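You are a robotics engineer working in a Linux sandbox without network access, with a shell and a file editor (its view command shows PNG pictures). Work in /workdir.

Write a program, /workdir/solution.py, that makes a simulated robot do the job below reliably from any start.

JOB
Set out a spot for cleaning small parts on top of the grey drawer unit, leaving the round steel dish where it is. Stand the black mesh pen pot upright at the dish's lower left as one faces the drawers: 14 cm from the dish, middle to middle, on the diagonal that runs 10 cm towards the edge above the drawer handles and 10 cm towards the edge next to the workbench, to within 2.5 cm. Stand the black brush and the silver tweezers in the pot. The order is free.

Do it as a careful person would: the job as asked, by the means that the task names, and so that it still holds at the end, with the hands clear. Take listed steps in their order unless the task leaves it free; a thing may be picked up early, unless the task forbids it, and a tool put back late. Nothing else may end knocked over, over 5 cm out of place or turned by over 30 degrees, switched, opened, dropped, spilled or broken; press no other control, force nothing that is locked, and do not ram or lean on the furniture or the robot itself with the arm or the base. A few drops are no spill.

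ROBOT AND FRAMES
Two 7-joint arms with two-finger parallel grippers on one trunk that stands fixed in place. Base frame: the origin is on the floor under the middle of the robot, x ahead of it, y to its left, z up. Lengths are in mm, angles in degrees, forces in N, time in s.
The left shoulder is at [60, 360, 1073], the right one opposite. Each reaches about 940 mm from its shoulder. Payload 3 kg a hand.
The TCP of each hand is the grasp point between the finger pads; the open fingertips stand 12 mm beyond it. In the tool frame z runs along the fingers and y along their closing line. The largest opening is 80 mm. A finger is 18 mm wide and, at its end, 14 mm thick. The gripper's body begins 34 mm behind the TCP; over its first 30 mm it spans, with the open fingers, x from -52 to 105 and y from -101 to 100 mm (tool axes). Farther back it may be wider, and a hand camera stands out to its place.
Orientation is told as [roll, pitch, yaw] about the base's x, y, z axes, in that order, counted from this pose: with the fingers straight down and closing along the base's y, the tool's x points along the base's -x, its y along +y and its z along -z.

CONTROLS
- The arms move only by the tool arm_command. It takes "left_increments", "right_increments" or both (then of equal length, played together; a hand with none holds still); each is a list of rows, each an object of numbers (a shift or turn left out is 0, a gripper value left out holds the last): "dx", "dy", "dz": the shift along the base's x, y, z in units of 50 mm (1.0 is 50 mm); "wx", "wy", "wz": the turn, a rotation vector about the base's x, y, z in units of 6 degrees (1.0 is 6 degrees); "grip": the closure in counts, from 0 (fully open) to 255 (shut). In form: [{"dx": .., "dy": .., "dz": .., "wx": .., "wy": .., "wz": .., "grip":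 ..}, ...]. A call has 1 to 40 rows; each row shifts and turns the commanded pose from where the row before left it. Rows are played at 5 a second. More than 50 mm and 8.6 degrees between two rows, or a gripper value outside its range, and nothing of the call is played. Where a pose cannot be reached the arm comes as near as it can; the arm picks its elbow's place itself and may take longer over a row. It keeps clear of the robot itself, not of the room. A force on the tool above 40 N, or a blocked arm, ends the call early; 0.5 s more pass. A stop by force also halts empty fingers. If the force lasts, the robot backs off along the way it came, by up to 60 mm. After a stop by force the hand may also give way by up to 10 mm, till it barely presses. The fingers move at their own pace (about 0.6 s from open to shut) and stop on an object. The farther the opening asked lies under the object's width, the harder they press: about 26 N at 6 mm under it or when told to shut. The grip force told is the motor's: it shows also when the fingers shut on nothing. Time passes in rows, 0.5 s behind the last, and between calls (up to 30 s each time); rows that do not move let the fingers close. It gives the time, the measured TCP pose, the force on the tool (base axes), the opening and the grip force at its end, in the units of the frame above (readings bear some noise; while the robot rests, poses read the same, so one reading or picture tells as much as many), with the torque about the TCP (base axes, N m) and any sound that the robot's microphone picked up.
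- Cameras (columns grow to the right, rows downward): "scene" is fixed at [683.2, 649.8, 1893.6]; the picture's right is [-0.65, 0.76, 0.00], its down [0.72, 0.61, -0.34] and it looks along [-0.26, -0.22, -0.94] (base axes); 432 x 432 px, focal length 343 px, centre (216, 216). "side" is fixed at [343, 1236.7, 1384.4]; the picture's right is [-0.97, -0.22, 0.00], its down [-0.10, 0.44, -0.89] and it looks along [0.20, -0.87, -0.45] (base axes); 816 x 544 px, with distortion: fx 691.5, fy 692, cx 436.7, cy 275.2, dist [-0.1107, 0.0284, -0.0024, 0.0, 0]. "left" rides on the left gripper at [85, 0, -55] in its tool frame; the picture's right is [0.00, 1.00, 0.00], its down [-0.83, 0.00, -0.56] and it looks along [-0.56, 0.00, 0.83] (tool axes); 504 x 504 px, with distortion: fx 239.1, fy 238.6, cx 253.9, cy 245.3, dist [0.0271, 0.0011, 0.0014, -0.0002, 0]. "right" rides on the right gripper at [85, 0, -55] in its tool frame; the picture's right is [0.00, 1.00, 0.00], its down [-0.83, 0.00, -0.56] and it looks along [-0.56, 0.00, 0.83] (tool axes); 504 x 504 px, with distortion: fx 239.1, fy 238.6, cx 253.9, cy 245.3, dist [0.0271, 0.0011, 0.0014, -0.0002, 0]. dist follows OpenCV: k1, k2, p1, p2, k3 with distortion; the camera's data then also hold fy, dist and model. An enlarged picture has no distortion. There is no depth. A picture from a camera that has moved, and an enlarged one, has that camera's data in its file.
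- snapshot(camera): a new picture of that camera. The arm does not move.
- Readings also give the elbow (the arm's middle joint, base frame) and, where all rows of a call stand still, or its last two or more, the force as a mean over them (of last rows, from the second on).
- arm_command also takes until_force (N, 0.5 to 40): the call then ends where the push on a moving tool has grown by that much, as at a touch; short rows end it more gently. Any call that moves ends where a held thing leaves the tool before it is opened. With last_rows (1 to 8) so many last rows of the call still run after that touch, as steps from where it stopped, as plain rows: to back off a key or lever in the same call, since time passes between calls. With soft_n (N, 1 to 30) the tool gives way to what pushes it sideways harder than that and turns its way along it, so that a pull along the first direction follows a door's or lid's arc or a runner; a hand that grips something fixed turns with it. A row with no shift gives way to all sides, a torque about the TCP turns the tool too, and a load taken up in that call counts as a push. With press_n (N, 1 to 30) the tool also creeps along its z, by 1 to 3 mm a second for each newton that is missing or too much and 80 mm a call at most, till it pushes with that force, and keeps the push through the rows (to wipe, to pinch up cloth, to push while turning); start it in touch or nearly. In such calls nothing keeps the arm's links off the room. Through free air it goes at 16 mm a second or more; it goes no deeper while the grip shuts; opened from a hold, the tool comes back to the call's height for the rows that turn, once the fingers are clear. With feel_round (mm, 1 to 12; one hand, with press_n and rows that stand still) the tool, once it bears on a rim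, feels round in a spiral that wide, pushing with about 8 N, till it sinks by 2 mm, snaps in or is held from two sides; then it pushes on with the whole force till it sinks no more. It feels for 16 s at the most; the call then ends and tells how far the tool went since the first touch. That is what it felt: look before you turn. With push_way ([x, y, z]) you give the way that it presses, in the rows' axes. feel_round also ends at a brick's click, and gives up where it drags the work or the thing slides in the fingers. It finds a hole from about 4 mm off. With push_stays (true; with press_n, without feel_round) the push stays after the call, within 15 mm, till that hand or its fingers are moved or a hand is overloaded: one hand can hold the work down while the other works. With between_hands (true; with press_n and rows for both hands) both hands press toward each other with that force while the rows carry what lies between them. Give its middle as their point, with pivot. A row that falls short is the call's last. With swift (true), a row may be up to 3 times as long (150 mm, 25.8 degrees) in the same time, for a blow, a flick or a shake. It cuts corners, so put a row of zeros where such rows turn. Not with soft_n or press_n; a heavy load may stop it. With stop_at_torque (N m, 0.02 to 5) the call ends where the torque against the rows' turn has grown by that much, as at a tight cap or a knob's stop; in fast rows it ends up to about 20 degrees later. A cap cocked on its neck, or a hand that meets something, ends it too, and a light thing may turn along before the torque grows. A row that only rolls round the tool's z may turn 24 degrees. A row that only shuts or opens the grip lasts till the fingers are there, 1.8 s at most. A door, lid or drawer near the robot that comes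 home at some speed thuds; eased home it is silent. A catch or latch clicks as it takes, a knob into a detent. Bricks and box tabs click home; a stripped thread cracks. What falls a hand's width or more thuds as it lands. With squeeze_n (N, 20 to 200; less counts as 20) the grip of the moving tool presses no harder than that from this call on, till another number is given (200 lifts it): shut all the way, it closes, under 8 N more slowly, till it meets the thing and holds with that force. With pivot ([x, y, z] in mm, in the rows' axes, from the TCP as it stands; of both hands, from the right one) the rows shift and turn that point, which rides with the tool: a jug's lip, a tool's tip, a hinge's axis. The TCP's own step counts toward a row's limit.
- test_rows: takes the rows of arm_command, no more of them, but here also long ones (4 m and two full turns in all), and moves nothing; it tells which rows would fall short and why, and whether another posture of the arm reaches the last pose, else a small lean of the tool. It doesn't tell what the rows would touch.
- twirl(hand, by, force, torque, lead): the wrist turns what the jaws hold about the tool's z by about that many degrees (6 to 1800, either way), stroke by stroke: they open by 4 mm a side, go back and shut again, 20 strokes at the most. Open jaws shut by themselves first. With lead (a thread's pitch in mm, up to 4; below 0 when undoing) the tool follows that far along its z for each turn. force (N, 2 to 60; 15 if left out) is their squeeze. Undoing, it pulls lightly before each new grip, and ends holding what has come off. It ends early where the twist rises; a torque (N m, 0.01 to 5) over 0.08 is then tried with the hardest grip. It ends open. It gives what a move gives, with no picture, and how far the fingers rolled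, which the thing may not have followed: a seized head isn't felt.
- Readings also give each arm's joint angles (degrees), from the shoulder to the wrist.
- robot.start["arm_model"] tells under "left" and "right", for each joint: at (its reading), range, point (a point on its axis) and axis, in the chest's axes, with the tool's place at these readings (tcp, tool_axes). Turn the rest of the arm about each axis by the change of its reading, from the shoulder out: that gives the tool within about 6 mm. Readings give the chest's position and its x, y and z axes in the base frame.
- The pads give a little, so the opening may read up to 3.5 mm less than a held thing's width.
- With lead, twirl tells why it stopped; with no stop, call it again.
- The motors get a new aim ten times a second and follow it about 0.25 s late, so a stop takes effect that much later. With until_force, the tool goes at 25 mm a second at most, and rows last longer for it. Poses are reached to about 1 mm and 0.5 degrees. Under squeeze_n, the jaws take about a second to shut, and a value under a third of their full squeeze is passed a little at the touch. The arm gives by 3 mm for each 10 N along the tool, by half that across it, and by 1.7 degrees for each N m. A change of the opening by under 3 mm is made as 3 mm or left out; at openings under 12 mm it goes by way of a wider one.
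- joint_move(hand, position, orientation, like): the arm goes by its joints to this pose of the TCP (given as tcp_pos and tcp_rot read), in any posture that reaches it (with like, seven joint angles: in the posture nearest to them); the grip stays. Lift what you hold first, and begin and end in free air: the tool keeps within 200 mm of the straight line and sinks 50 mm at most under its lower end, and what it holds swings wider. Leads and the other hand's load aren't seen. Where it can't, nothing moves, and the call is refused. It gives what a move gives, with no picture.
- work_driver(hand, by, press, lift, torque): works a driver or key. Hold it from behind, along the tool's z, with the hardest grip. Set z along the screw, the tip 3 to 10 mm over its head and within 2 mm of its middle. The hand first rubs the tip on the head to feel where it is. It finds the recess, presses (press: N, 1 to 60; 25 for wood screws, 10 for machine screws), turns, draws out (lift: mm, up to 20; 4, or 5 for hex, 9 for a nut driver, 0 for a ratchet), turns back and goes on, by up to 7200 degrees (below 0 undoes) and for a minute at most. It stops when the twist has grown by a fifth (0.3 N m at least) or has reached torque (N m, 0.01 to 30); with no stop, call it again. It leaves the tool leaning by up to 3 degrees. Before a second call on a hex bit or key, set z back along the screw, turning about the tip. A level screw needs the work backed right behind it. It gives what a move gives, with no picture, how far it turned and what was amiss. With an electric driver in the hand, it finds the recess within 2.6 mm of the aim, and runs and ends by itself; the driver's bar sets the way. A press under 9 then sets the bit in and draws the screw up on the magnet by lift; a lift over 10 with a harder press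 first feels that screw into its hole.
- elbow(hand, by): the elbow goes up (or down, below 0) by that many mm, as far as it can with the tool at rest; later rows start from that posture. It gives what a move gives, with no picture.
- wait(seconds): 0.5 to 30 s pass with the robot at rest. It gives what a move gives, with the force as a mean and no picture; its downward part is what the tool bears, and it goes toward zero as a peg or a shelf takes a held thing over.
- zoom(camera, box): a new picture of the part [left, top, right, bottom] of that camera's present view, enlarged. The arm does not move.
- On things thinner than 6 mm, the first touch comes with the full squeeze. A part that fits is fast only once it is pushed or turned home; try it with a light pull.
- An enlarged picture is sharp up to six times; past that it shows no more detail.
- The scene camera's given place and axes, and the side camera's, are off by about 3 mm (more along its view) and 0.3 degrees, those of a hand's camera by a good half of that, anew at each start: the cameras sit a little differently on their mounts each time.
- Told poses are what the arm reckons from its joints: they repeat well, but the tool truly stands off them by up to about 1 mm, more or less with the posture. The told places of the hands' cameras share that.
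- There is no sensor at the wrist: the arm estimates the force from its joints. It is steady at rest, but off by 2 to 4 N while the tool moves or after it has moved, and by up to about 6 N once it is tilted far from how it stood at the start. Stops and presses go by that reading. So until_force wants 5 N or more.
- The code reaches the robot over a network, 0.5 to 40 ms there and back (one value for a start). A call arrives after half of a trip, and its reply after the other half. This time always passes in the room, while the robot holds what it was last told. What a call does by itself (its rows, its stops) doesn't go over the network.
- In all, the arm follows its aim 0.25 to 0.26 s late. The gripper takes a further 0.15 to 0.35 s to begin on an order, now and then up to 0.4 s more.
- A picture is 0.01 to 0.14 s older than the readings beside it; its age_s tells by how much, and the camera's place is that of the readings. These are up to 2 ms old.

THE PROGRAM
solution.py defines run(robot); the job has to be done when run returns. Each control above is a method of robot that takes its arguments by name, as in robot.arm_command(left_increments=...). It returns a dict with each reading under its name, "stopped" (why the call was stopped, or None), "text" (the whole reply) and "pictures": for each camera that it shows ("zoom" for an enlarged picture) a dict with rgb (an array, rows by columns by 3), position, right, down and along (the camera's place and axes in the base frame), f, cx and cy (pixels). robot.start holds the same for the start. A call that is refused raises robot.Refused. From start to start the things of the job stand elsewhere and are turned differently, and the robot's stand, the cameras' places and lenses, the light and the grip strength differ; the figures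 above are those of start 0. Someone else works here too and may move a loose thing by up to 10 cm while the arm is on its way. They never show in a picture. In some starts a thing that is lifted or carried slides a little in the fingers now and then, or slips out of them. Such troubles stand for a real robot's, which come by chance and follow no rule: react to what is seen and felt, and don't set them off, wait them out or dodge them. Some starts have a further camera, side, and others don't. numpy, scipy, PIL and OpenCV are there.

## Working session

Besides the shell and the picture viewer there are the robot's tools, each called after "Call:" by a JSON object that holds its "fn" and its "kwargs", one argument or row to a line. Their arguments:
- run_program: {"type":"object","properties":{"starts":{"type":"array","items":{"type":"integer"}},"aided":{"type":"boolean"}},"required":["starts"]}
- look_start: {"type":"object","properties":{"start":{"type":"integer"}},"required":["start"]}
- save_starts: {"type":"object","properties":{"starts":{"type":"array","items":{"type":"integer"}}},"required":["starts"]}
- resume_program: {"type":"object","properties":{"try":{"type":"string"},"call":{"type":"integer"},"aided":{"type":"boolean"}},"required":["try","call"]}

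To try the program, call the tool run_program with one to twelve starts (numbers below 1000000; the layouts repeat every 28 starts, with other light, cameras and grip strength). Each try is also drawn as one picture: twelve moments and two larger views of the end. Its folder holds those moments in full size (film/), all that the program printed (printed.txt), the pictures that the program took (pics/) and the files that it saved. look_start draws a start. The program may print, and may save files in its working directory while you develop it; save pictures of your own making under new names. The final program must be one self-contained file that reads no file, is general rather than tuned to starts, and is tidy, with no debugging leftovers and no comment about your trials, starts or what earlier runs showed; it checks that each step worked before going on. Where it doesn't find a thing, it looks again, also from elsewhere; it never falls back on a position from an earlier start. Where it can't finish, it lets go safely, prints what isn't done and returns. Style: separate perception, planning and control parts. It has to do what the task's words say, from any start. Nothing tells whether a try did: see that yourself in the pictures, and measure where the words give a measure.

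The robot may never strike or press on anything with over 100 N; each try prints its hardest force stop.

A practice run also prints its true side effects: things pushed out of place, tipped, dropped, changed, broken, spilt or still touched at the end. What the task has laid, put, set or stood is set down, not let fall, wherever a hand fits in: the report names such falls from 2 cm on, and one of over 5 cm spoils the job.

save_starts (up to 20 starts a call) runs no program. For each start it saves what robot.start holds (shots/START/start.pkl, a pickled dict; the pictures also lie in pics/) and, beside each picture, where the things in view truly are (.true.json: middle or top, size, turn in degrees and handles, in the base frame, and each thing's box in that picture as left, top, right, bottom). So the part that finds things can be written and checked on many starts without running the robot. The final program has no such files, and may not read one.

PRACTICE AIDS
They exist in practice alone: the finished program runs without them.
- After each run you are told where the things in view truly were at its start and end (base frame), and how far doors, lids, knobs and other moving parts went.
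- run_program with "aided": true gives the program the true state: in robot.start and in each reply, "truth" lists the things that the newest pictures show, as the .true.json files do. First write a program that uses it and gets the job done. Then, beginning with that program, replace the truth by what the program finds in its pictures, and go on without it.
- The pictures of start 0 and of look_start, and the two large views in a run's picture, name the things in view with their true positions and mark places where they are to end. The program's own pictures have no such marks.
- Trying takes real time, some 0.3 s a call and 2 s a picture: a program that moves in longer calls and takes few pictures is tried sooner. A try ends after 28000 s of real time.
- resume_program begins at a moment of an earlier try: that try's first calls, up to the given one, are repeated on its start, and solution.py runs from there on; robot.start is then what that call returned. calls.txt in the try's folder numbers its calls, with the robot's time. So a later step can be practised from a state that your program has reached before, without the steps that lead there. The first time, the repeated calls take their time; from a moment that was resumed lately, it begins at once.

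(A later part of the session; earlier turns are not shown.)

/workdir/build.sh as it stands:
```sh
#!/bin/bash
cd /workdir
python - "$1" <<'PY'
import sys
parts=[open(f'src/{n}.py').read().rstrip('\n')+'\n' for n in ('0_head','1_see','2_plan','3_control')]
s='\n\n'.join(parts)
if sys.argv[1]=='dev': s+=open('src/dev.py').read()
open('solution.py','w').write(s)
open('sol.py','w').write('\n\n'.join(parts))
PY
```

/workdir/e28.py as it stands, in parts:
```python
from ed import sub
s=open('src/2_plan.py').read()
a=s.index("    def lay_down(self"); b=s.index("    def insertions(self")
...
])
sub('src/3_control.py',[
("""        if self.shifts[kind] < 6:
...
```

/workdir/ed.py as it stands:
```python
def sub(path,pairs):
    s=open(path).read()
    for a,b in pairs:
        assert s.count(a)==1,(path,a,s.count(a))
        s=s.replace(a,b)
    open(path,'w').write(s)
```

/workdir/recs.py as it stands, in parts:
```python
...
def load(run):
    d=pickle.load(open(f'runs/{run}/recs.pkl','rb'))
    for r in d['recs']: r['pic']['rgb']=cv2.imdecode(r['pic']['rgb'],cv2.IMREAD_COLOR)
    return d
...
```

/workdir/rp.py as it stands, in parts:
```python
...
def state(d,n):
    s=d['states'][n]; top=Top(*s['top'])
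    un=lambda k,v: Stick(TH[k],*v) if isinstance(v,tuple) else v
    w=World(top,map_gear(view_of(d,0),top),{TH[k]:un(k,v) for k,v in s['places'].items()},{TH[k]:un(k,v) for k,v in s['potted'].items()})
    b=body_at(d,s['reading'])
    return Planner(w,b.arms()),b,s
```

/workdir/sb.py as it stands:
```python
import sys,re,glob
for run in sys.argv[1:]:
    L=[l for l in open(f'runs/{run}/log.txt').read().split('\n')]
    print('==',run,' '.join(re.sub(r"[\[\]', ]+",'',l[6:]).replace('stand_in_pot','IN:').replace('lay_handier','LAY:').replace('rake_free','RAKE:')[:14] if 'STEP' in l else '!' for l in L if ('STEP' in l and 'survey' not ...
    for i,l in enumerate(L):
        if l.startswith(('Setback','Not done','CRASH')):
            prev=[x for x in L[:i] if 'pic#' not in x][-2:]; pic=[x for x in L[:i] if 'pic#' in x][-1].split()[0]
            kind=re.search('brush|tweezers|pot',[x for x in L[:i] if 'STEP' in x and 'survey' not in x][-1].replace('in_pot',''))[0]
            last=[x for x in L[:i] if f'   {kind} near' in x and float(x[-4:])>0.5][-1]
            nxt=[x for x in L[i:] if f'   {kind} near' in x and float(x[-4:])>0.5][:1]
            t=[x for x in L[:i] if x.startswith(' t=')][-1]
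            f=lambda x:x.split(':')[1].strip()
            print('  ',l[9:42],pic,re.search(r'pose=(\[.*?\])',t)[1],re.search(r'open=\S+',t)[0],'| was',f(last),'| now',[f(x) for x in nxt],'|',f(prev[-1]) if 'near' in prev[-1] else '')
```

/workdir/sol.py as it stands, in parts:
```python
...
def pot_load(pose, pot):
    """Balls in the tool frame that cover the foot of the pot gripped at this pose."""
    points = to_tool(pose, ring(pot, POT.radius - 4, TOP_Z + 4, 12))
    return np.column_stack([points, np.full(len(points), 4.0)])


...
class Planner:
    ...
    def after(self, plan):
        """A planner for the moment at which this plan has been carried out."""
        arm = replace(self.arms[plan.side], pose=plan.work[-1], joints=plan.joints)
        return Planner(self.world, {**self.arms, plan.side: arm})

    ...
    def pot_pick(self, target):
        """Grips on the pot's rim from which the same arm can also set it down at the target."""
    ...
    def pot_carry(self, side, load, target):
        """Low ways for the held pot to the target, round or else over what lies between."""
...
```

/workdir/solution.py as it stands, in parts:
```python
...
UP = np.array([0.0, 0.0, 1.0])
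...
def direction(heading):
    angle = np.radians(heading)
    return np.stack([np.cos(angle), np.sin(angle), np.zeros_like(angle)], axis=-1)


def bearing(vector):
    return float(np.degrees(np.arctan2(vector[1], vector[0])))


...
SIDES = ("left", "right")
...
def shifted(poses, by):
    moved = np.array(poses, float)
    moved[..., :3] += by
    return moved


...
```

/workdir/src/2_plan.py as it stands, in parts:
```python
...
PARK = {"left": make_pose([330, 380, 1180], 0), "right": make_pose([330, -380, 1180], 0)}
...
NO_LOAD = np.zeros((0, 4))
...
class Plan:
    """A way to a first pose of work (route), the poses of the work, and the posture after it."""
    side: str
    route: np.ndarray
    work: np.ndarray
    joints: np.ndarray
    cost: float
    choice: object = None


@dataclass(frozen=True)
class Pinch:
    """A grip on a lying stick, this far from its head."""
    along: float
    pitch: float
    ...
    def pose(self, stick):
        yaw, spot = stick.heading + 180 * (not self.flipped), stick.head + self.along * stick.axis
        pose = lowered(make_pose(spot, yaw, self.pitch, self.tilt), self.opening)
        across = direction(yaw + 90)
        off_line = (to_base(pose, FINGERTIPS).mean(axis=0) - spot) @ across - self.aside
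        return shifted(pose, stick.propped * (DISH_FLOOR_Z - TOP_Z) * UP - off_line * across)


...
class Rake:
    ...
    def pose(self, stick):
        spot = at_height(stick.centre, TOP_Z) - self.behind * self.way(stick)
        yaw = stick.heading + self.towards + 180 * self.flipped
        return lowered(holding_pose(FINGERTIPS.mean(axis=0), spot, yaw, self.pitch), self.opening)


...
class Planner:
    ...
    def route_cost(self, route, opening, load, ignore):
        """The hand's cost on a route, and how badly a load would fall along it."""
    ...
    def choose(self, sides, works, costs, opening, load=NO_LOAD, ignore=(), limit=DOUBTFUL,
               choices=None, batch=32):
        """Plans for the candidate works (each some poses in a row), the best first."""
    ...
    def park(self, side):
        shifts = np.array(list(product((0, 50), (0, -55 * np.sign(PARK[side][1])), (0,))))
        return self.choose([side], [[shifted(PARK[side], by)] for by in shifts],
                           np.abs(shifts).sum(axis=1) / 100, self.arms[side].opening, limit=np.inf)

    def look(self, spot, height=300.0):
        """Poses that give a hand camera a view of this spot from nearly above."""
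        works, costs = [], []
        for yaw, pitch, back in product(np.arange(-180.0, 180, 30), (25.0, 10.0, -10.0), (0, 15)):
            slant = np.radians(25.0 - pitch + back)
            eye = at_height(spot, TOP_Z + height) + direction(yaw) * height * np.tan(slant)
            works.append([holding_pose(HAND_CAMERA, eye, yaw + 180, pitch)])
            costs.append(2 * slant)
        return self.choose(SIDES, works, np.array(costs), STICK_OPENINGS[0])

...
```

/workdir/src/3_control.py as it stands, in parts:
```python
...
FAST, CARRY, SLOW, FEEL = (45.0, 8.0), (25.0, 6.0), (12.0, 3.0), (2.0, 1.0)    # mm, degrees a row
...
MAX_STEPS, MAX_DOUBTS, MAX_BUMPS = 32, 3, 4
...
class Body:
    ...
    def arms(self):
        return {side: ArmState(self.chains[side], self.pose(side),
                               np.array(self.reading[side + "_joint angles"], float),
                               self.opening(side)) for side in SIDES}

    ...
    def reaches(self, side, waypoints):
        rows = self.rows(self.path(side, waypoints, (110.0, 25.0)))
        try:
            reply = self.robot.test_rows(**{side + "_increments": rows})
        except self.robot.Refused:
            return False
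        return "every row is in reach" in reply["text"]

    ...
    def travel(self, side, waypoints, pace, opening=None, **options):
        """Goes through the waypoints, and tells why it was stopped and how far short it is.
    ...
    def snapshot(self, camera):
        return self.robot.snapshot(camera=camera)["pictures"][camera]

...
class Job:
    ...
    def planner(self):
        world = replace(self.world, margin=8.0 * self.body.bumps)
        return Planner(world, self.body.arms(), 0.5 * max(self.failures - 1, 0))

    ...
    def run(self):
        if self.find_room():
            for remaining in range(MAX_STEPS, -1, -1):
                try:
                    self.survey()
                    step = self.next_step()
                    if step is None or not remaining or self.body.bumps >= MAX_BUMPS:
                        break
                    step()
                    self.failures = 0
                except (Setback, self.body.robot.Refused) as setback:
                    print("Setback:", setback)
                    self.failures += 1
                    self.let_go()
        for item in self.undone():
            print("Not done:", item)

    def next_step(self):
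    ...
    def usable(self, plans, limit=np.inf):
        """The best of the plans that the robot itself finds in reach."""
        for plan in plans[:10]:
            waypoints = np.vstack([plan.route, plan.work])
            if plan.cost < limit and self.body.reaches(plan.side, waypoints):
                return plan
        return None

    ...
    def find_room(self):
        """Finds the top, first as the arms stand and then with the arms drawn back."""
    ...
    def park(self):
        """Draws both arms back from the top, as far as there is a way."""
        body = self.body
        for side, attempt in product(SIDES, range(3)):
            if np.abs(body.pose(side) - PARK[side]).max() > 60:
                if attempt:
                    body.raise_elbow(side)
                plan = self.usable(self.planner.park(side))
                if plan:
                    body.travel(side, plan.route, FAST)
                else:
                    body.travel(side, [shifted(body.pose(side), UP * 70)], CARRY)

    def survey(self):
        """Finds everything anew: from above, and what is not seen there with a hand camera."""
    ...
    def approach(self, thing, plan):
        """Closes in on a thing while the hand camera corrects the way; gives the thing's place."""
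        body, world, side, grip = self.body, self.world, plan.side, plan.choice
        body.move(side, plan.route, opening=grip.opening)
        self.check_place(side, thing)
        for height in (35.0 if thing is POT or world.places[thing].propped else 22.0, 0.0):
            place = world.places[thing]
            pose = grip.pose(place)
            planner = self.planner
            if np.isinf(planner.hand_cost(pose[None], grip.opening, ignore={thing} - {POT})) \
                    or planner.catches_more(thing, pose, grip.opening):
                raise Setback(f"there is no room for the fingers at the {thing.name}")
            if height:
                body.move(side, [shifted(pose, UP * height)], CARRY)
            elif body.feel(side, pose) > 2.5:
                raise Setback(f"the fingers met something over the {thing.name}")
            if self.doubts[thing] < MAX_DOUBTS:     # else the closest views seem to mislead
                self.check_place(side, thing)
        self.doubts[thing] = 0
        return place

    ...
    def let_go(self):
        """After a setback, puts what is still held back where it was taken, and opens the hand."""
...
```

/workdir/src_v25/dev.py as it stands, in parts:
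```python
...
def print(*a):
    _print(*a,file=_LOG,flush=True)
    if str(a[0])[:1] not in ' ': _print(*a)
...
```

```bash
cd /workdir && python - <<'E'
from ed import sub
sub('src/3_control.py',[
('''        if self.find_room():
            for remaining in range(MAX_STEPS, -1, -1):
                try:
                    self.survey()
                    step = self.next_step()
                    if step is None or not remaining or self.body.bumps >= MAX_BUMPS:
                        break
                    step()
                    self.failures = 0
                except (Setback, self.body.robot.Refused) as setback:
                    print("Setback:", setback)
                    self.failures += 1
                    self.let_go()
''','''        for remaining in range(MAX_STEPS, -1, -1):
            try:
                if self.world is None and not self.find_room():
                    break
                self.survey()
                step = self.next_step()
                if step is None or not remaining or self.body.bumps >= MAX_BUMPS:
                    break
                step()
                self.failures = 0
            except (Setback, self.body.robot.Refused) as setback:
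                print("Setback:", setback)
                self.failures += 1
                self.let_go()
'''),
])
E
./build.sh dev; cat > t57.py <<'E'
import numpy as np,rp,recs
from sol import *
d=recs.load('026_start112')
P,b,s=rp.state(d,3)
for p in P.pot_pick(P.world.goal): 
    c=P.after(p).pot_carry(p.side,pot_load(p.work[-1],P.world.pot),P.world.goal)
    print(p.side,round(p.cost,2),p.choice,[round(x.cost,2) for x in c[:2]])
P,b,s=rp.state(d,4); print('carry right',[(round(x.cost,2),x.work[-1].round()) for x in P.pot_carry('right',pot_load(P.arms['right'].pose,P.world.pot),P.world.goal)[:3]])
for n in (0,5,9,10): 
    P,b,s=rp.state(d,n); print(n,[round(p.cost,2) for p in P.park('right')[:6]])
E
python t57.py; nproc; time python cover.py 0:60 300 860
```

```text
left 0.9 RimGrip(around=np.float64(340.0), depth=16.0, flipped=True, opening=30.0) [np.float64(0.64), np.float64(0.75)]
left 0.91 RimGrip(around=np.float64(320.0), depth=16.0, flipped=True, opening=30.0) [np.float64(0.68), np.float64(0.79)]
carry right []
0 [np.float64(1.94), np.float64(2.53)]
5 [np.float64(41.34), np.float64(41.41), np.float64(41.86)]
9 []
10 []
2
Counter({'OK': 60}) tilt 1 rake 1
real	6m43.581s
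user	12m0.194s
sys	0m54.442s
```

```bash
cd /workdir && cat > t58.py <<'E'
import numpy as np,rp,recs,sol
from sol import *
d=recs.load('026_start112')
P,b,s=rp.state(d,0)
_s=sol.shortfall
def sf(v,w,n):
    r=_s(v,w,n); print('  ',(w,n),np.round(v,0)); return r
sol.shortfall=sf
for p in P.park('right'): print(p.cost,p.route.round().tolist())
E
python t58.py; grep -n "arm_command\|zoom" runs/026_start112/calls.txt | sed -n 20,60p | tr '\n' ';'
```

```text
   (55, 8) [ 93. 148.  93. 148.]
   (14, 2) [948. 948. 948. 948.]
   (12, 4) [414. 414. 414. 414.]
   (20, 3) [27. 28. 33. 32. 27. 28. 33. 33.]
   (70, 36) [80. 80. 80. 80. 80. 80. 80. 80.]
   (60, 15) [ 11. -30.  25. -10.   6. -26.  24.  -4.]
   (100, 15) [218. 139. 218. 139. 218. 139. 218. 139.]
   (55, 8) 93.0
   (14, 2) 948.0
   (12, 4) 414.0
   (55, 8) 148.0
   (14, 2) 948.0
   (12, 4) 414.0
1.9426347485340258 [[562.0, 46.0, 1186.0, 0.0, 0.0, -0.0], [501.0, -96.0, 1184.0, 0.0, 0.0, -0.0], [441.0, -238.0, 1182.0, 0.0, 0.0, -0.0], [380.0, -380.0, 1180.0, 0.0, 0.0, 0.0], [380.0, -380.0, 1180.0, 0.0, 0.0, 0.0]]
2.5319138928794276 [[562.0, 46.0, 1186.0, 0.0, 0.0, -0.0], [501.0, -78.0, 1184.0, 0.0, 0.0, -0.0], [441.0, -201.0, 1182.0, 0.0, 0.0, -0.0], [380.0, -325.0, 1180.0, 0.0, 0.0, 0.0], [380.0, -325.0, 1180.0, 0.0, 0.0, 0.0]]
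29:29 22.1 s arm_command;31:31 26.3 s arm_command;33:33 27.5 s arm_command;34:34 27.6 s zoom;36:36 28.4 s arm_command;37:37 31.3 s arm_command;38:38 33.4 s arm_command;39:39 34.6 s arm_command;40:40 37.0 s arm_command;41:41 37.8 s arm_command;42:42 38.5 s arm_command;43:43 39.3 s arm_command;44:44 39.3 s zoom;45:45 39.4 s zoom;46:46 39.4 s zoom;47:47 39.6 s zoom;48:48 40.2 s zoom;49:49 41.9 s zoom;50:50 43.4 s zoom;51:51 44.9 s zoom;52:52 46.5 s zoom;53:53 48.1 s zoom;54:54 49.6 s zoom;55:55 51.1 s zoom;56:56 52.8 s zoom;57:57 54.5 s zoom;59:59 57.8 s arm_command;62:62 63.4 s arm_command;63:63 65.0 s arm_command;65:65 67.5 s arm_command;66:66 68.8 s arm_command;68:68 71.0 s arm_command;69:69 72.4 s arm_command;71:71 78.0 s arm_command;73:73 79.7 s arm_command;75:75 83.1 s arm_command;77:77 85.0 s arm_command;79:79 86.8 s arm_command;80:80 89.8 s arm_command;81:81 91.5 s arm_command;82:82 92.7 s arm_command;
```

```bash
cd /workdir && python - <<'E'
from ed import sub
sub('src/2_plan.py',[
('''        shifts = np.array(list(product((0, 50), (0, -55 * np.sign(PARK[side][1])), (0,))))
        return self.choose([side], [[shifted(PARK[side], by)] for by in shifts],
                           np.abs(shifts).sum(axis=1) / 100, self.arms[side].opening, limit=np.inf)
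''','''        """Ways to where an arm waits. Coming to it from ahead keeps the elbow from swinging out."""
        works, costs = [], []
        for lead, ahead, inwards in product((0, 150), (0, 50), (0, 55)):
            spot = shifted(PARK[side], [ahead, -inwards * np.sign(PARK[side][1]), 0])
            works.append([shifted(spot, [lead, 0, 0]), spot])
            costs.append(lead / 500 + (ahead + inwards) / 100)
        return self.choose([side], works, np.array(costs), self.arms[side].opening, limit=np.inf)
'''),
])
sub('src/3_control.py',[
('''                    body.travel(side, plan.route, FAST)
''','''                    body.travel(side, np.vstack([plan.route, plan.work]), FAST)
'''),
])
E
./build.sh dev; python t58.py | grep -v "^   (55\|^   (14\|^   (12" | cut -c1-200 | head -8; python t57.py | tail -4
cat > src/resume.py <<'E'

_R=run
def run(robot):
    robot.start=dict(robot.start); robot.start['pictures']=dict(robot.start.get('pictures') or {})
    for c in ('scene','left','right'): robot.start['pictures'][c]=robot.snapshot(camera=c)['pictures'][c]
    _R(robot)
E
cat src/resume.py >> solution.py
```

```text
   (20, 3) [27. 28. 27. 28. 33. 32. 27. 28. 32. 33. 27. 27. 33. 33. 33. 33.]
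   (70, 36) [80. 80. 80. 80. 80. 80. 80. 80. 80. 80. 80. 80. 80. 80. 80. 80.]
   (60, 15) [ 11. -30.  33.  -2.  25. -10.   6. -26.  43.  10.  24.  -5.  24.  -4.
  38.  12.]
   (100, 15) [218. 139. 218. 139. 218. 139. 218. 139. 218. 139. 218. 139. 218. 139.
 218. 139.]
1.276419199166286 [[562.0, 46.0, 1186.0, 0.0, 0.0, -0.0], [535.0, -96.0, 1184.0, 0.0, 0.0, -0.0], [507.0, -238.0, 1182.0, 0.0, 0.0, -0.0], [480.0, -380.0, 1180.0, 0.0, 0.0, 0.0], [480.0, -380.0, 1180.
1.333950542213255 [[562.0, 46.0, 1186.0, 0.0, 0.0, -0.0], [551.0, -96.0, 1184.0, 0.0, 0.0, -0.0], [541.0, -238.0, 1182.0, 0.0, 0.0, -0.0], [530.0, -380.0, 1180.0, 0.0, 0.0, 0.0], [530.0, -380.0, 1180.
0 [np.float64(1.28), np.float64(1.33), np.float64(1.94), np.float64(2.03), np.float64(2.36), np.float64(2.53)]
5 [np.float64(41.15), np.float64(41.34), np.float64(41.41), np.float64(41.63), np.float64(41.68), np.float64(41.86)]
9 []
10 []
```

Call:
{"fn": "resume_program", "kwargs": {
  "try": "026_start112",
  "call": 40
}}

```text
start 112: the program ran to its end; ended at 104 s after 203 calls; force stops 0; side effects: none; picture: runs/027_start112/film.png
truly, at the start (base frame, mm): pen pot middle [346.0, 257.0, 849.0], turned 73.0 degrees; top of the drawer unit top [540.0, 440.0, 800.0], turned 180.0 degrees; antistatic brush middle [625.0, 664.0, 809.0], turned -28.0 degrees; tweezers middle [375.0, 520.0, 803.0], turned 117.0 degrees; steel parts dish middle [525.0, 277.0, 815.0], turned 180.0 degrees
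truly, at the end (base frame, mm): pen pot middle [426.0, 381.0, 849.0], turned 15.0 degrees; top of the drawer unit top [540.0, 440.0, 800.0], turned 180.0 degrees; antistatic brush middle [625.0, 664.0, 809.0], turned -28.0 degrees; tweezers middle [375.0, 520.0, 803.0], turned 117.0 degrees; steel parts dish middle [525.0, 277.0, 815.0], turned 180.0 degrees; top drawer middle [475.0, 440.0, 693.0], slid to 0.0 (shut 0.0, open 475.0); second drawer middle [475.0, 440.0, 569.0], slid to 0.0 (shut 0.0, open 475.0)
truly, parts that move: top drawer slides from 0 (shut) to 475 (open) mm: 0 at the start, 0 to 0 on the way, 0 at the end; second drawer slides from 0 (shut) to 475 (open) mm: 0 at the start, 0 to 0 on the way, 0 at the end; third drawer slides from 0 (shut) to 475 (open) mm: 0 at the start, 0 to 0 on the way, 0 at the end
Setback: there is no clear way to look at the pot
Setback: there is no clear way to look at the pot
Setback: there is no clear way to the pot's rim
Setback: there is no clear way to the pot's rim
Not done: the tweezers could not be stood in the pot
Not done: the brush could not be stood in the pot
```

```bash
cd /workdir && grep -v "pic#" runs/027_start112/log.txt | grep -v "r135" | cut -c1-260 | head -50; grep -c elbow runs/027_start112/calls.txt
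```

```text
   top: c=[551.3, 442.6] h=180.2 s=0.82
 plans S0 7 [('r', 41.15), ('r', 41.34), ('r', 41.41), ('r', 41.63)] -> None cpu 2.1
 t=39.7 r n=3  pose=[406.9, 347.7, 939.1, -30.1, -0.2, 0.0] q=[41, 69, 57, 47, -52, 83, 109] F=[-1.2, 1.4, 0.6] open=23.9  ['right hand out of reach, approached as far as the arm can: row 1 (row 1: the arm would meet the other arm; short by 23.0 mm and 0.0 deg
 plans S1 8 [('r', 40.91), ('r', 41.15), ('r', 41.33), ('r', 41.41)] -> None cpu 2.2
 t=41.5 r n=3  pose=[406.9, 347.7, 939.1, -30.1, -0.2, 0.0] q=[41, 69, 57, 47, -52, 83, 109] F=[-1.2, 1.3, 0.6] open=23.9  ['right hand out of reach, approached as far as the arm can: row 1 (row 1: the arm would meet the other arm; short by 23.0 mm and 0.0 deg
 plans S2 7 [('r', 41.15), ('r', 41.34), ('r', 41.41), ('r', 41.63)] -> None cpu 2.2
 t=43.4 r n=3  pose=[406.9, 347.7, 939.1, -30.1, -0.2, 0.0] q=[41, 69, 57, 47, -52, 83, 109] F=[-1.2, 1.3, 0.6] open=23.9  ['right hand out of reach, approached as far as the arm can: row 1 (row 1: the arm would meet the other arm; short by 23.0 mm and 0.0 deg
   top: c=[551.8, 442.9] h=180.0 s=0.82
 STEP survey []
 plans S3 8 [('r', 40.91), ('r', 41.15), ('r', 41.33), ('r', 41.41)] -> None cpu 4.0
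 t=46.2 r n=3  pose=[406.9, 347.8, 939.1, -30.1, -0.2, 0.0] q=[41, 69, 57, 47, -52, 83, 109] F=[-1.2, 1.3, 0.6] open=23.9  ['right hand out of reach, approached as far as the arm can: row 1 (row 1: the arm would meet the other arm; short by 23.0 mm and 0.0 deg
 plans S4 8 [('r', 40.91), ('r', 41.15), ('r', 41.33), ('r', 41.41)] -> None cpu 4.1
 t=48.0 r n=3  pose=[406.9, 347.7, 939.1, -30.1, -0.2, 0.0] q=[41, 69, 57, 47, -52, 83, 109] F=[-1.2, 1.3, 0.6] open=23.9  ['right hand out of reach, approached as far as the arm can: row 1 (row 1: the arm would meet the other arm; short by 23.0 mm and 0.0 deg
 plans S5 8 [('r', 40.91), ('r', 41.15), ('r', 41.33), ('r', 41.41)] -> None cpu 4.2
 t=49.9 r n=3  pose=[406.9, 347.7, 939.1, -30.1, -0.2, 0.0] q=[41, 69, 57, 47, -52, 83, 109] F=[-1.2, 1.3, 0.6] open=23.9  ['right hand out of reach, approached as far as the arm can: row 1 (row 1: the arm would meet the other arm; short by 23.0 mm and 0.0 deg
   dish near [552.0, 443.0] r400: [531.3, 280.4] s=0.84
   dish near [531.0, 280.0] r30: [530.8, 280.9] s=0.84
   pot near [552.0, 443.0] r400: [432.3, 382.7] s=0.53
   pot near [432.0, 383.0] r30: [433.3, 382.2] s=0.64
   brush near [631.0, 667.0] r30: c=[631.1, 666.7] h=153.0 s=0.77
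   tweezers on dish: c=[545.7, 184.5] h=-0.2 s=0.15
 plans S6 0 [] -> None cpu 26.7
 plans S7 0 [] -> None cpu 27.4
 plans S8 0 [] -> None cpu 27.9
 plans S9 0 [] -> None cpu 28.5
 STEP align_cameras []
 plans S10 0 [] -> None cpu 29.2
Setback: there is no clear way to look at the pot
 STEP survey []
 plans S11 8 [('r', 40.91), ('r', 41.15), ('r', 41.33), ('r', 41.41)] -> None cpu 29.3
 t=76.4 r n=3  pose=[406.9, 347.7, 939.1, -30.1, -0.2, 0.0] q=[41, 69, 57, 47, -52, 83, 109] F=[-1.2, 1.3, 0.6] open=23.9  ['right hand out of reach, approached as far as the arm can: row 1 (row 1: the arm would meet the other arm; short by 23.0 mm and 0.0 deg
 plans S12 8 [('r', 40.91), ('r', 41.15), ('r', 41.33), ('r', 41.41)] -> None cpu 29.3
 t=78.3 r n=3  pose=[406.9, 347.8, 939.1, -30.1, -0.2, 0.0] q=[41, 69, 57, 47, -52, 83, 109] F=[-1.2, 1.4, 0.6] open=23.9  ['right hand out of reach, approached as far as the arm can: row 1 (row 1: the arm would meet the other arm; short by 23.0 mm and 0.0 deg
 plans S13 7 [('r', 41.15), ('r', 41.34), ('r', 41.41), ('r', 41.63)] -> None cpu 29.4
 t=80.1 r n=3  pose=[406.9, 347.7, 939.1, -30.1, -0.2, 0.0] q=[41, 69, 57, 47, -52, 83, 109] F=[-1.2, 1.4, 0.6] open=23.9  ['right hand out of reach, approached as far as the arm can: row 1 (row 1: the arm would meet the other arm; short by 23.0 mm and 0.0 deg
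   dish near [531.0, 281.0] r30: [530.3, 280.4] s=0.84
   pot near [433.0, 382.0] r30: [433.3, 381.7] s=0.62
   mouth change 0.75
   brush near [631.0, 667.0] r30: c=[631.6, 666.4] h=153.0 s=0.77
 STEP align_cameras []
 plans S14 0 [] -> None cpu 30.3
Setback: there is no clear way to look at the pot
 STEP survey []
 plans S15 8 [('r', 41.27), ('r', 41.31), ('r', 41.61), ('r', 41.66)] -> None cpu 30.4
 t=82.2 r n=3  pose=[406.9, 347.7, 939.1, -30.1, -0.2, 0.0] q=[41, 69, 57, 47, -52, 83, 109] F=[-1.2, 1.4, 0.6] open=23.9  ['right hand out of reach, approached as far as the arm can: row 1 (row 1: the arm would meet the other arm; short by 23.0 mm and 0.0 deg
 plans S16 8 [('r', 41.27), ('r', 41.31), ('r', 41.61), ('r', 41.66)] -> None cpu 30.5
 t=84.0 r n=3  pose=[406.9, 347.8, 939.1, -30.1, -0.2, 0.0] q=[41, 69, 57, 47, -52, 83, 109] F=[-1.2, 1.4, 0.6] open=23.9  ['right hand out of reach, approached as far as the arm can: row 1 (row 1: the arm would meet the other arm; short by 23.0 mm and 0.0 deg
 plans S17 7 [('r', 41.27), ('r', 41.61), ('r', 41.66), ('r', 41.83)] -> None cpu 30.6
 t=85.9 r n=3  pose=[406.9, 347.7, 939.1, -30.1, -0.2, 0.0] q=[41, 69, 57, 47, -52, 83, 109] F=[-1.2, 1.4, 0.7] open=23.9  ['right hand out of reach, approached as far as the arm can: row 1 (row 1: the arm would meet the other arm; short by 23.0 mm and 0.0 deg
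   dish near [530.0, 280.0] r30: [531.3, 281.4] s=0.85
12
```

```bash
cd /workdir && python - <<'E'
from ed import sub
sub('src/2_plan.py',[
('''    def look(self, spot''','''    def step_back(self, side):
        """Short moves for an arm that has no way to where it waits: up, or else towards there."""
        arm = self.arms[side]
        ends = [shifted(arm.pose, UP * 70)]
        back = shifted(arm.pose, 140 * direction(bearing(PARK[side] - arm.pose)))
        if np.isfinite(self.route_cost(np.array([arm.pose, back]), arm.opening, NO_LOAD, ())):
            ends.append(back)
        return [Plan(side, end[None], end[None], arm.joints, 0.0) for end in ends]

    def look(self, spot'''),
])
sub('src/3_control.py',[
('''product(SIDES, range(3)):''','''product(SIDES, range(4)):'''),
('''                plan = self.usable(self.planner.park(side))
                if plan:
                    body.travel(side, np.vstack([plan.route, plan.work]), FAST)
                else:
                    body.travel(side, [shifted(body.pose(side), UP * 70)], CARRY)
''','''                planner = self.planner
                plan = self.usable(planner.park(side)) or self.usable(planner.step_back(side))
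                if plan:
                    body.travel(side, plan.waypoints, FAST)
'''),
('''            waypoints = np.vstack([plan.route, plan.work])
            if plan.cost < limit and self.body.reaches(plan.side, waypoints):''','''            if plan.cost < limit and self.body.reaches(plan.side, plan.waypoints):'''),
])
sub('src/2_plan.py',[
('''    choice: object = None

''','''    choice: object = None

    @property
    def waypoints(self):
        return np.vstack([self.route, self.work])

'''),
])
E
./build.sh dev; cat src/resume.py >> solution.py
```

```text
(no output)
```

Call:
{"fn": "resume_program", "kwargs": {
  "try": "026_start112",
  "call": 40
}}

```text
start 112: the program ran to its end; ended at 176 s after 118 calls; force stops 0; side effects: none; picture: runs/028_start112/film.png
truly, at the start (base frame, mm): pen pot middle [346.0, 257.0, 849.0], turned 73.0 degrees; top of the drawer unit top [540.0, 440.0, 800.0], turned 180.0 degrees; antistatic brush middle [625.0, 664.0, 809.0], turned -28.0 degrees; tweezers middle [375.0, 520.0, 803.0], turned 117.0 degrees; steel parts dish middle [525.0, 277.0, 815.0], turned 180.0 degrees
truly, at the end (base frame, mm): pen pot middle [426.0, 381.0, 849.0], turned 15.0 degrees; top of the drawer unit top [540.0, 440.0, 800.0], turned 180.0 degrees; antistatic brush middle [413.0, 387.0, 863.0], turned -109.0 degrees; tweezers middle [427.0, 378.0, 855.0], turned 62.0 degrees; steel parts dish middle [525.0, 277.0, 815.0], turned 180.0 degrees
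truly, parts that move: top drawer slides from 0 (shut) to 475 (open) mm: 0 at the start, 0 to 0 on the way, 0 at the end; second drawer slides from 0 (shut) to 475 (open) mm: 0 at the start, 0 to 0 on the way, 0 at the end; third drawer slides from 0 (shut) to 475 (open) mm: 0 at the start, 0 to 0 on the way, 0 at the end
```

```bash
cd /workdir && python sb.py 028_start112; grep -v "pic#" runs/028_start112/log.txt | grep "t=\|plans\|mouth" | cut -c1-150 | head -14; grep mouth runs/028_start112/log.txt; ./build.sh dev
```

```text
== 028_start112 align_cameras LAY:tweezers IN:tweezers IN:brush
 plans S0 7 [('r', 41.15), ('r', 41.34), ('r', 41.41), ('r', 41.63)] -> None cpu 2.1
 plans S1 2 [('r', 0.0), ('r', 0.0)] -> ([1], None) cpu 2.1
 t=40.6 r n=5  pose=[392.5, 209.0, 938.7, -30.1, -0.1, 0.0] q=[7, 52, 67, 97, -51, 68, 119] F=[-1.1, 0.3, 1.1] open=23.9  
 plans S2 24 [('r', 1.41), ('r', 1.64), ('r', 1.71), ('r', 1.89)] -> ([0], None) cpu 2.2
 t=47.9 r n=21  pose=[330.7, -379.4, 1179.3, -0.0, -0.1, -0.2] q=[6, -54, -6, 147, -5, 87, 2] F=[-0.1, 1.2, 0.7] open=23.9  
 plans S3 25 [('l', 0.08), ('l', 0.11), ('l', 0.11), ('l', 0.14)] -> ([0], None) cpu 10.0
 t=58.2 l n=7  pose=[487.4, 382.2, 1014.2, 0.2, 0.1, 24.9] q=[-3, -2, 0, 127, -1, 80, -2] F=[-0.1, 0.9, 0.0] open=80.1  
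 plans S4 21 [('l', 0.08), ('l', 0.21), ('l', 0.38), ('l', 0.39)] -> ([0], None) cpu 10.1
 t=60.3 l n=7  pose=[329.7, 380.0, 1180.2, -0.2, -0.2, 0.2] q=[-3, -53, -1, 147, -1, 87, -4] F=[1.4, -0.7, -1.7] open=80.1  
   mouth change 2.25
 plans S5 0 [] -> None cpu 11.0
 plans S6 2 [('l', 0.77), ('l', 0.86)] -> ([0], Pinch(along=np.float64(60.0), pitch=15.0, flipped=False, opening=36.0, tilt=0.0, aside=0.0)) cpu 14.8
 t=68.0 l n=12  pose=[371.6, 522.4, 890.7, -63.1, 0.0, 15.3] q=[1, -12, -28, 162, -38, 36, -56] F=[-0.9, -1.0, -1.9] open=35.6  
 t=69.9 l n=3  pose=[373.0, 525.3, 837.2, -62.9, 0.2, 14.8] q=[1, 0, -28, 161, -40, 23, -53] F=[-0.6, -1.7, -0.8] open=35.6  
   mouth change 2.25
   mouth change 1.0
   mouth change 514.75
   mouth change 1473.5
```

Call:
{"fn": "run_program", "kwargs": {
  "starts": [112,100,101,140,168,113,114,115]
}}

```text
start 112: the program ran to its end; ended at 166 s after 136 calls; force stops 0; side effects: none; picture: runs/029_start112/film.png
truly, at the start (base frame, mm): pen pot middle [346.0, 257.0, 849.0], turned 73.0 degrees; top of the drawer unit top [540.0, 440.0, 800.0], turned 180.0 degrees; antistatic brush middle [625.0, 664.0, 809.0], turned -28.0 degrees; tweezers middle [375.0, 520.0, 803.0], turned 117.0 degrees; steel parts dish middle [525.0, 277.0, 815.0], turned 180.0 degrees
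truly, at the end (base frame, mm): pen pot middle [426.0, 374.0, 849.0], turned 80.0 degrees; top of the drawer unit top [540.0, 440.0, 800.0], turned 180.0 degrees; antistatic brush middle [419.0, 377.0, 863.0], turned -118.0 degrees; tweezers middle [424.0, 373.0, 855.0], turned 59.0 degrees; steel parts dish middle [525.0, 277.0, 815.0], turned 180.0 degrees
truly, parts that move: top drawer slides from 0 (shut) to 475 (open) mm: 0 at the start, 0 to 0 on the way, 0 at the end; second drawer slides from 0 (shut) to 475 (open) mm: 0 at the start, 0 to 0 on the way, 0 at the end; third drawer slides from 0 (shut) to 475 (open) mm: 0 at the start, 0 to 0 on the way, 0 at the end
Setback: the place of the brush has changed

start 100: the program ran to its end; ended at 265 s after 200 calls; force stops 0; side effects: none; picture: runs/029_start100/film.png
truly, at the start (base frame, mm): pen pot middle [394.0, -42.0, 849.0], turned -65.0 degrees; top of the drawer unit top [622.0, -141.0, 800.0], turned 135.0 degrees; antistatic brush middle [771.0, -192.0, 809.0], turned -23.0 degrees; tweezers middle [329.0, -147.0, 803.0], turned -48.0 degrees; steel parts dish middle [637.0, -262.0, 815.0], turned 135.0 degrees; extractor fan middle [724.0, 337.0, 896.0], turned to -0.0 degrees (shut 0.0, open 360.0); fume extractor middle [721.0, 339.0, 890.0], turned -135.0 degrees; extractor key middle [658.0, 321.0, 828.0], slid to -0.0 (shut 0.0, open 2.0)
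truly, at the end (base frame, mm): pen pot middle [640.0, -121.0, 849.0], turned -64.0 degrees; top of the drawer unit top [622.0, -141.0, 800.0], turned 135.0 degrees; antistatic brush middle [642.0, -125.0, 860.0], turned -81.0 degrees; tweezers middle [652.0, -123.0, 859.0], turned 179.0 degrees; sponge middle [460.0, 530.0, 816.0]; alcohol pad tin middle [541.0, 470.0, 809.0], turned -135.0 degrees
truly, parts that move: extractor fan turns from 0 (shut) to 360 (open) degrees: -0 at the start, -0 to -0 on the way, -0 at the end; extractor key slides from 0 (shut) to 2 (open) mm: -0 at the start, -0 to -0 on the way, -0 at the end; top drawer slides from 0 (shut) to 475 (open) mm: 0 at the start, 0 to 0 on the way, 0 at the end; second drawer slides from 0 (shut) to 475 (open) mm: 0 at the start, 0 to 0 on the way, 0 at the end; third drawer slides from 0 (shut) to 475 (open) mm: 0 at the start, 0 to 0 on the way, 0 at the end
Setback: the right hand did not arrive (stopped in row 8 (right hand): the held thing left the tool; the commanded pose is now the measured one)
Setback: the place of the tweezers has changed
Setback: the right hand did not arrive (stopped in row 9 (right hand): the held thing left the tool; the commanded pose is now the measured one)
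Setback: the left hand did not arrive (stopped in row 4 (left hand): the held thing left the tool; the commanded pose is now the measured one)

start 101: the program ran to its end; ended at 169 s after 129 calls; force stops 0; side effects: none; picture: runs/029_start101/film.png
truly, at the start (base frame, mm): pen pot middle [494.0, 99.0, 849.0], turned 36.0 degrees; top of the drawer unit top [693.0, -71.0, 800.0], turned 135.0 degrees; antistatic brush middle [831.0, -181.0, 809.0], turned -153.0 degrees; tweezers middle [529.0, -41.0, 803.0], turned 16.0 degrees; steel parts dish middle [699.0, -80.0, 815.0], turned 135.0 degrees; extractor fan middle [795.0, 408.0, 896.0], turned to -0.0 degrees (shut 0.0, open 360.0); extractor key middle [728.0, 392.0, 828.0], slid to -0.0 (shut 0.0, open 2.0)
truly, at the end (base frame, mm): pen pot middle [705.0, 59.0, 849.0], turned 44.0 degrees; top of the drawer unit top [693.0, -71.0, 800.0], turned 135.0 degrees; antistatic brush middle [697.0, 60.0, 862.0], turned 79.0 degrees; tweezers middle [714.0, 50.0, 859.0], turned 138.0 degrees
truly, parts that move: extractor fan turns from 0 (shut) to 360 (open) degrees: -0 at the start, -0 to -0 on the way, -0 at the end; extractor key slides from 0 (shut) to 2 (open) mm: -0 at the start, -0 to -0 on the way, -0 at the end; top drawer slides from 0 (shut) to 475 (open) mm: 0 at the start, 0 to 0 on the way, 0 at the end; second drawer slides from 0 (shut) to 475 (open) mm: 0 at the start, 0 to 0 on the way, 0 at the end; third drawer slides from 0 (shut) to 475 (open) mm: 0 at the start, 0 to 0 on the way, 0 at the end

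start 140: the program ran to its end; ended at 217 s after 179 calls; force stops 0; side effects: none; picture: runs/029_start140/film.png
truly, at the start (base frame, mm): pen pot middle [346.0, 257.0, 849.0], turned 73.0 degrees; top of the drawer unit top [540.0, 440.0, 800.0], turned -180.0 degrees; antistatic brush middle [624.0, 664.0, 809.0], turned -28.0 degrees; tweezers middle [375.0, 521.0, 803.0], turned 117.0 degrees; steel parts dish middle [525.0, 277.0, 815.0], turned 180.0 degrees; top drawer middle [475.0, 440.0, 693.0], slid to 0.0 (shut 0.0, open 475.0)
truly, at the end (base frame, mm): pen pot middle [428.0, 373.0, 849.0], turned 80.0 degrees; top of the drawer unit top [540.0, 440.0, 800.0], turned -180.0 degrees; antistatic brush middle [434.0, 365.0, 863.0], turned -138.0 degrees; tweezers middle [423.0, 374.0, 855.0], turned 56.0 degrees; steel parts dish middle [525.0, 277.0, 815.0], turned 180.0 degrees
truly, parts that move: top drawer slides from 0 (shut) to 475 (open) mm: 0 at the start, 0 to 0 on the way, 0 at the end; second drawer slides from 0 (shut) to 475 (open) mm: 0 at the start, 0 to 0 on the way, 0 at the end; third drawer slides from 0 (shut) to 475 (open) mm: 0 at the start, 0 to 0 on the way, 0 at the end
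Setback: the left hand did not arrive (stopped in row 8 (left hand): the held thing left the tool; the commanded pose is now the measured one)

start 168: the program ran to its end; ended at 176 s after 150 calls; force stops 0; side effects: none; picture: runs/029_start168/film.png
truly, at the start (base frame, mm): pen pot middle [346.0, 257.0, 849.0], turned 73.0 degrees; top of the drawer unit top [540.0, 440.0, 800.0], turned -180.0 degrees; antistatic brush middle [624.0, 664.0, 809.0], turned -28.0 degrees; tweezers middle [375.0, 521.0, 803.0], turned 117.0 degrees; steel parts dish middle [525.0, 277.0, 815.0], turned 180.0 degrees; extractor fan middle [274.0, 850.0, 896.0], turned to -0.0 degrees (shut 0.0, open 360.0); fume extractor middle [270.0, 850.0, 890.0], turned -90.0 degrees; extractor key middle [238.0, 792.0, 828.0], slid to -0.0 (shut 0.0, open 2.0)
truly, at the end (base frame, mm): pen pot middle [428.0, 379.0, 849.0], turned 76.0 degrees; top of the drawer unit top [540.0, 440.0, 800.0], turned -180.0 degrees; antistatic brush middle [437.0, 375.0, 863.0], turned -111.0 degrees; tweezers middle [427.0, 377.0, 855.0], turned 76.0 degrees; steel parts dish middle [525.0, 277.0, 815.0], turned 180.0 degrees
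truly, parts that move: extractor fan turns from 0 (shut) to 360 (open) degrees: -0 at the start, -0 to -0 on the way, -0 at the end; extractor key slides from 0 (shut) to 2 (open) mm: -0 at the start, -0 to -0 on the way, -0 at the end; top drawer slides from 0 (shut) to 475 (open) mm: 0 at the start, 0 to 0 on the way, 0 at the end; second drawer slides from 0 (shut) to 475 (open) mm: 0 at the start, 0 to 0 on the way, 0 at the end; third drawer slides from 0 (shut) to 475 (open) mm: 0 at the start, 0 to 0 on the way, 0 at the end
Setback: the place of the tweezers has changed

start 113: the program ran to its end; ended at 178 s after 126 calls; force stops 0; side effects: none; picture: runs/029_start113/film.png
truly, at the start (base frame, mm): pen pot middle [540.0, 28.0, 849.0], turned 24.0 degrees; top of the drawer unit top [728.0, -106.0, 800.0], turned 135.0 degrees; antistatic brush middle [878.0, 19.0, 809.0], turned 154.0 degrees; tweezers middle [501.0, -192.0, 803.0], turned -45.0 degrees; steel parts dish middle [684.0, -86.0, 815.0], turned 135.0 degrees; extractor fan middle [830.0, 372.0, 896.0], turned to -0.0 degrees (shut 0.0, open 360.0)
truly, at the end (base frame, mm): pen pot middle [683.0, 55.0, 849.0], turned 19.0 degrees; top of the drawer unit top [728.0, -106.0, 800.0], turned 135.0 degrees; antistatic brush middle [671.0, 59.0, 865.0], turned 90.0 degrees; tweezers middle [686.0, 57.0, 855.0], turned -78.0 degrees
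truly, parts that move: extractor fan turns from 0 (shut) to 360 (open) degrees: -0 at the start, -0 to -0 on the way, -0 at the end; top drawer slides from 0 (shut) to 475 (open) mm: 0 at the start, 0 to 0 on the way, 0 at the end; second drawer slides from 0 (shut) to 475 (open) mm: 0 at the start, 0 to 0 on the way, 0 at the end; third drawer slides from 0 (shut) to 475 (open) mm: 0 at the start, 0 to 0 on the way, 0 at the end; extractor key slides from 0 (shut) to 2 (open) mm: -0 at the start, -0 to -0 on the way, -0 at the end

start 114: the program ran to its end; ended at 130 s after 106 calls; force stops 0; side effects: none; picture: runs/029_start114/film.png
truly, at the start (base frame, mm): pen pot middle [422.0, -165.0, 849.0], turned 130.0 degrees; top of the drawer unit top [658.0, -106.0, 800.0], turned 135.0 degrees; antistatic brush middle [777.0, -211.0, 809.0], turned 91.0 degrees; tweezers middle [486.0, -260.0, 803.0], turned -76.0 degrees
truly, at the end (base frame, mm): pen pot middle [645.0, 6.0, 849.0], turned 134.0 degrees; top of the drawer unit top [658.0, -106.0, 800.0], turned 135.0 degrees; antistatic brush middle [654.0, 0.0, 863.0], turned 56.0 degrees; tweezers middle [648.0, 7.0, 855.0], turned -128.0 degrees; sponge middle [495.0, 566.0, 816.0]
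truly, parts that move: top drawer slides from 0 (shut) to 475 (open) mm: 0 at the start, 0 to 0 on the way, 0 at the end; second drawer slides from 0 (shut) to 475 (open) mm: 0 at the start, 0 to 0 on the way, 0 at the end; extractor key slides from 0 (shut) to 2 (open) mm: -0 at the start, -0 to -0 on the way, -0 at the end; extractor fan turns from 0 (shut) to 360 (open) degrees: -0 at the start, -0 to -0 on the way, -0 at the end; third drawer slides from 0 (shut) to 475 (open) mm: 0 at the start, 0 to 0 on the way, 0 at the end

start 115: the program ran to its end; ended at 166 s after 125 calls; force stops 0; side effects: none; picture: runs/029_start115/film.png
truly, at the start (base frame, mm): pen pot middle [407.0, -4.0, 849.0], turned -140.0 degrees; top of the drawer unit top [658.0, -106.0, 800.0], turned 135.0 degrees; antistatic brush middle [650.0, 137.0, 809.0], turned -171.0 degrees; tweezers middle [328.0, -68.0, 803.0], turned 155.0 degrees; extractor fan middle [759.0, 372.0, 896.0], turned to -0.0 degrees (shut 0.0, open 360.0); extractor key middle [693.0, 356.0, 828.0], slid to -0.0 (shut 0.0, open 2.0); fume extractor middle [757.0, 375.0, 890.0], turned -135.0 degrees; alcohol pad tin middle [576.0, 506.0, 809.0], turned -135.0 degrees; sponge middle [495.0, 566.0, 816.0]; steel parts dish middle [585.0, -144.0, 815.0], turned 135.0 degrees
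truly, at the end (base frame, mm): pen pot middle [589.0, -2.0, 849.0], turned -144.0 degrees; top of the drawer unit top [658.0, -106.0, 800.0], turned 135.0 degrees; antistatic brush middle [583.0, -1.0, 863.0], turned -101.0 degrees; tweezers middle [592.0, -3.0, 855.0], turned -141.0 degrees; sponge middle [495.0, 566.0, 816.0]
truly, parts that move: extractor fan turns from 0 (shut) to 360 (open) degrees: -0 at the start, -0 to -0 on the way, -0 at the end; extractor key slides from 0 (shut) to 2 (open) mm: -0 at the start, -0 to -0 on the way, -0 at the end; top drawer slides from 0 (shut) to 475 (open) mm: 0 at the start, 0 to 0 on the way, 0 at the end; second drawer slides from 0 (shut) to 475 (open) mm: 0 at the start, 0 to 0 on the way, 0 at the end; third drawer slides from 0 (shut) to 475 (open) mm: 0 at the start, 0 to 0 on the way, 0 at the end; temperature dial turns from 0 (shut) to 250 (open) degrees: 0 at the start, 0 to 0 on the way, 0 at the end
```

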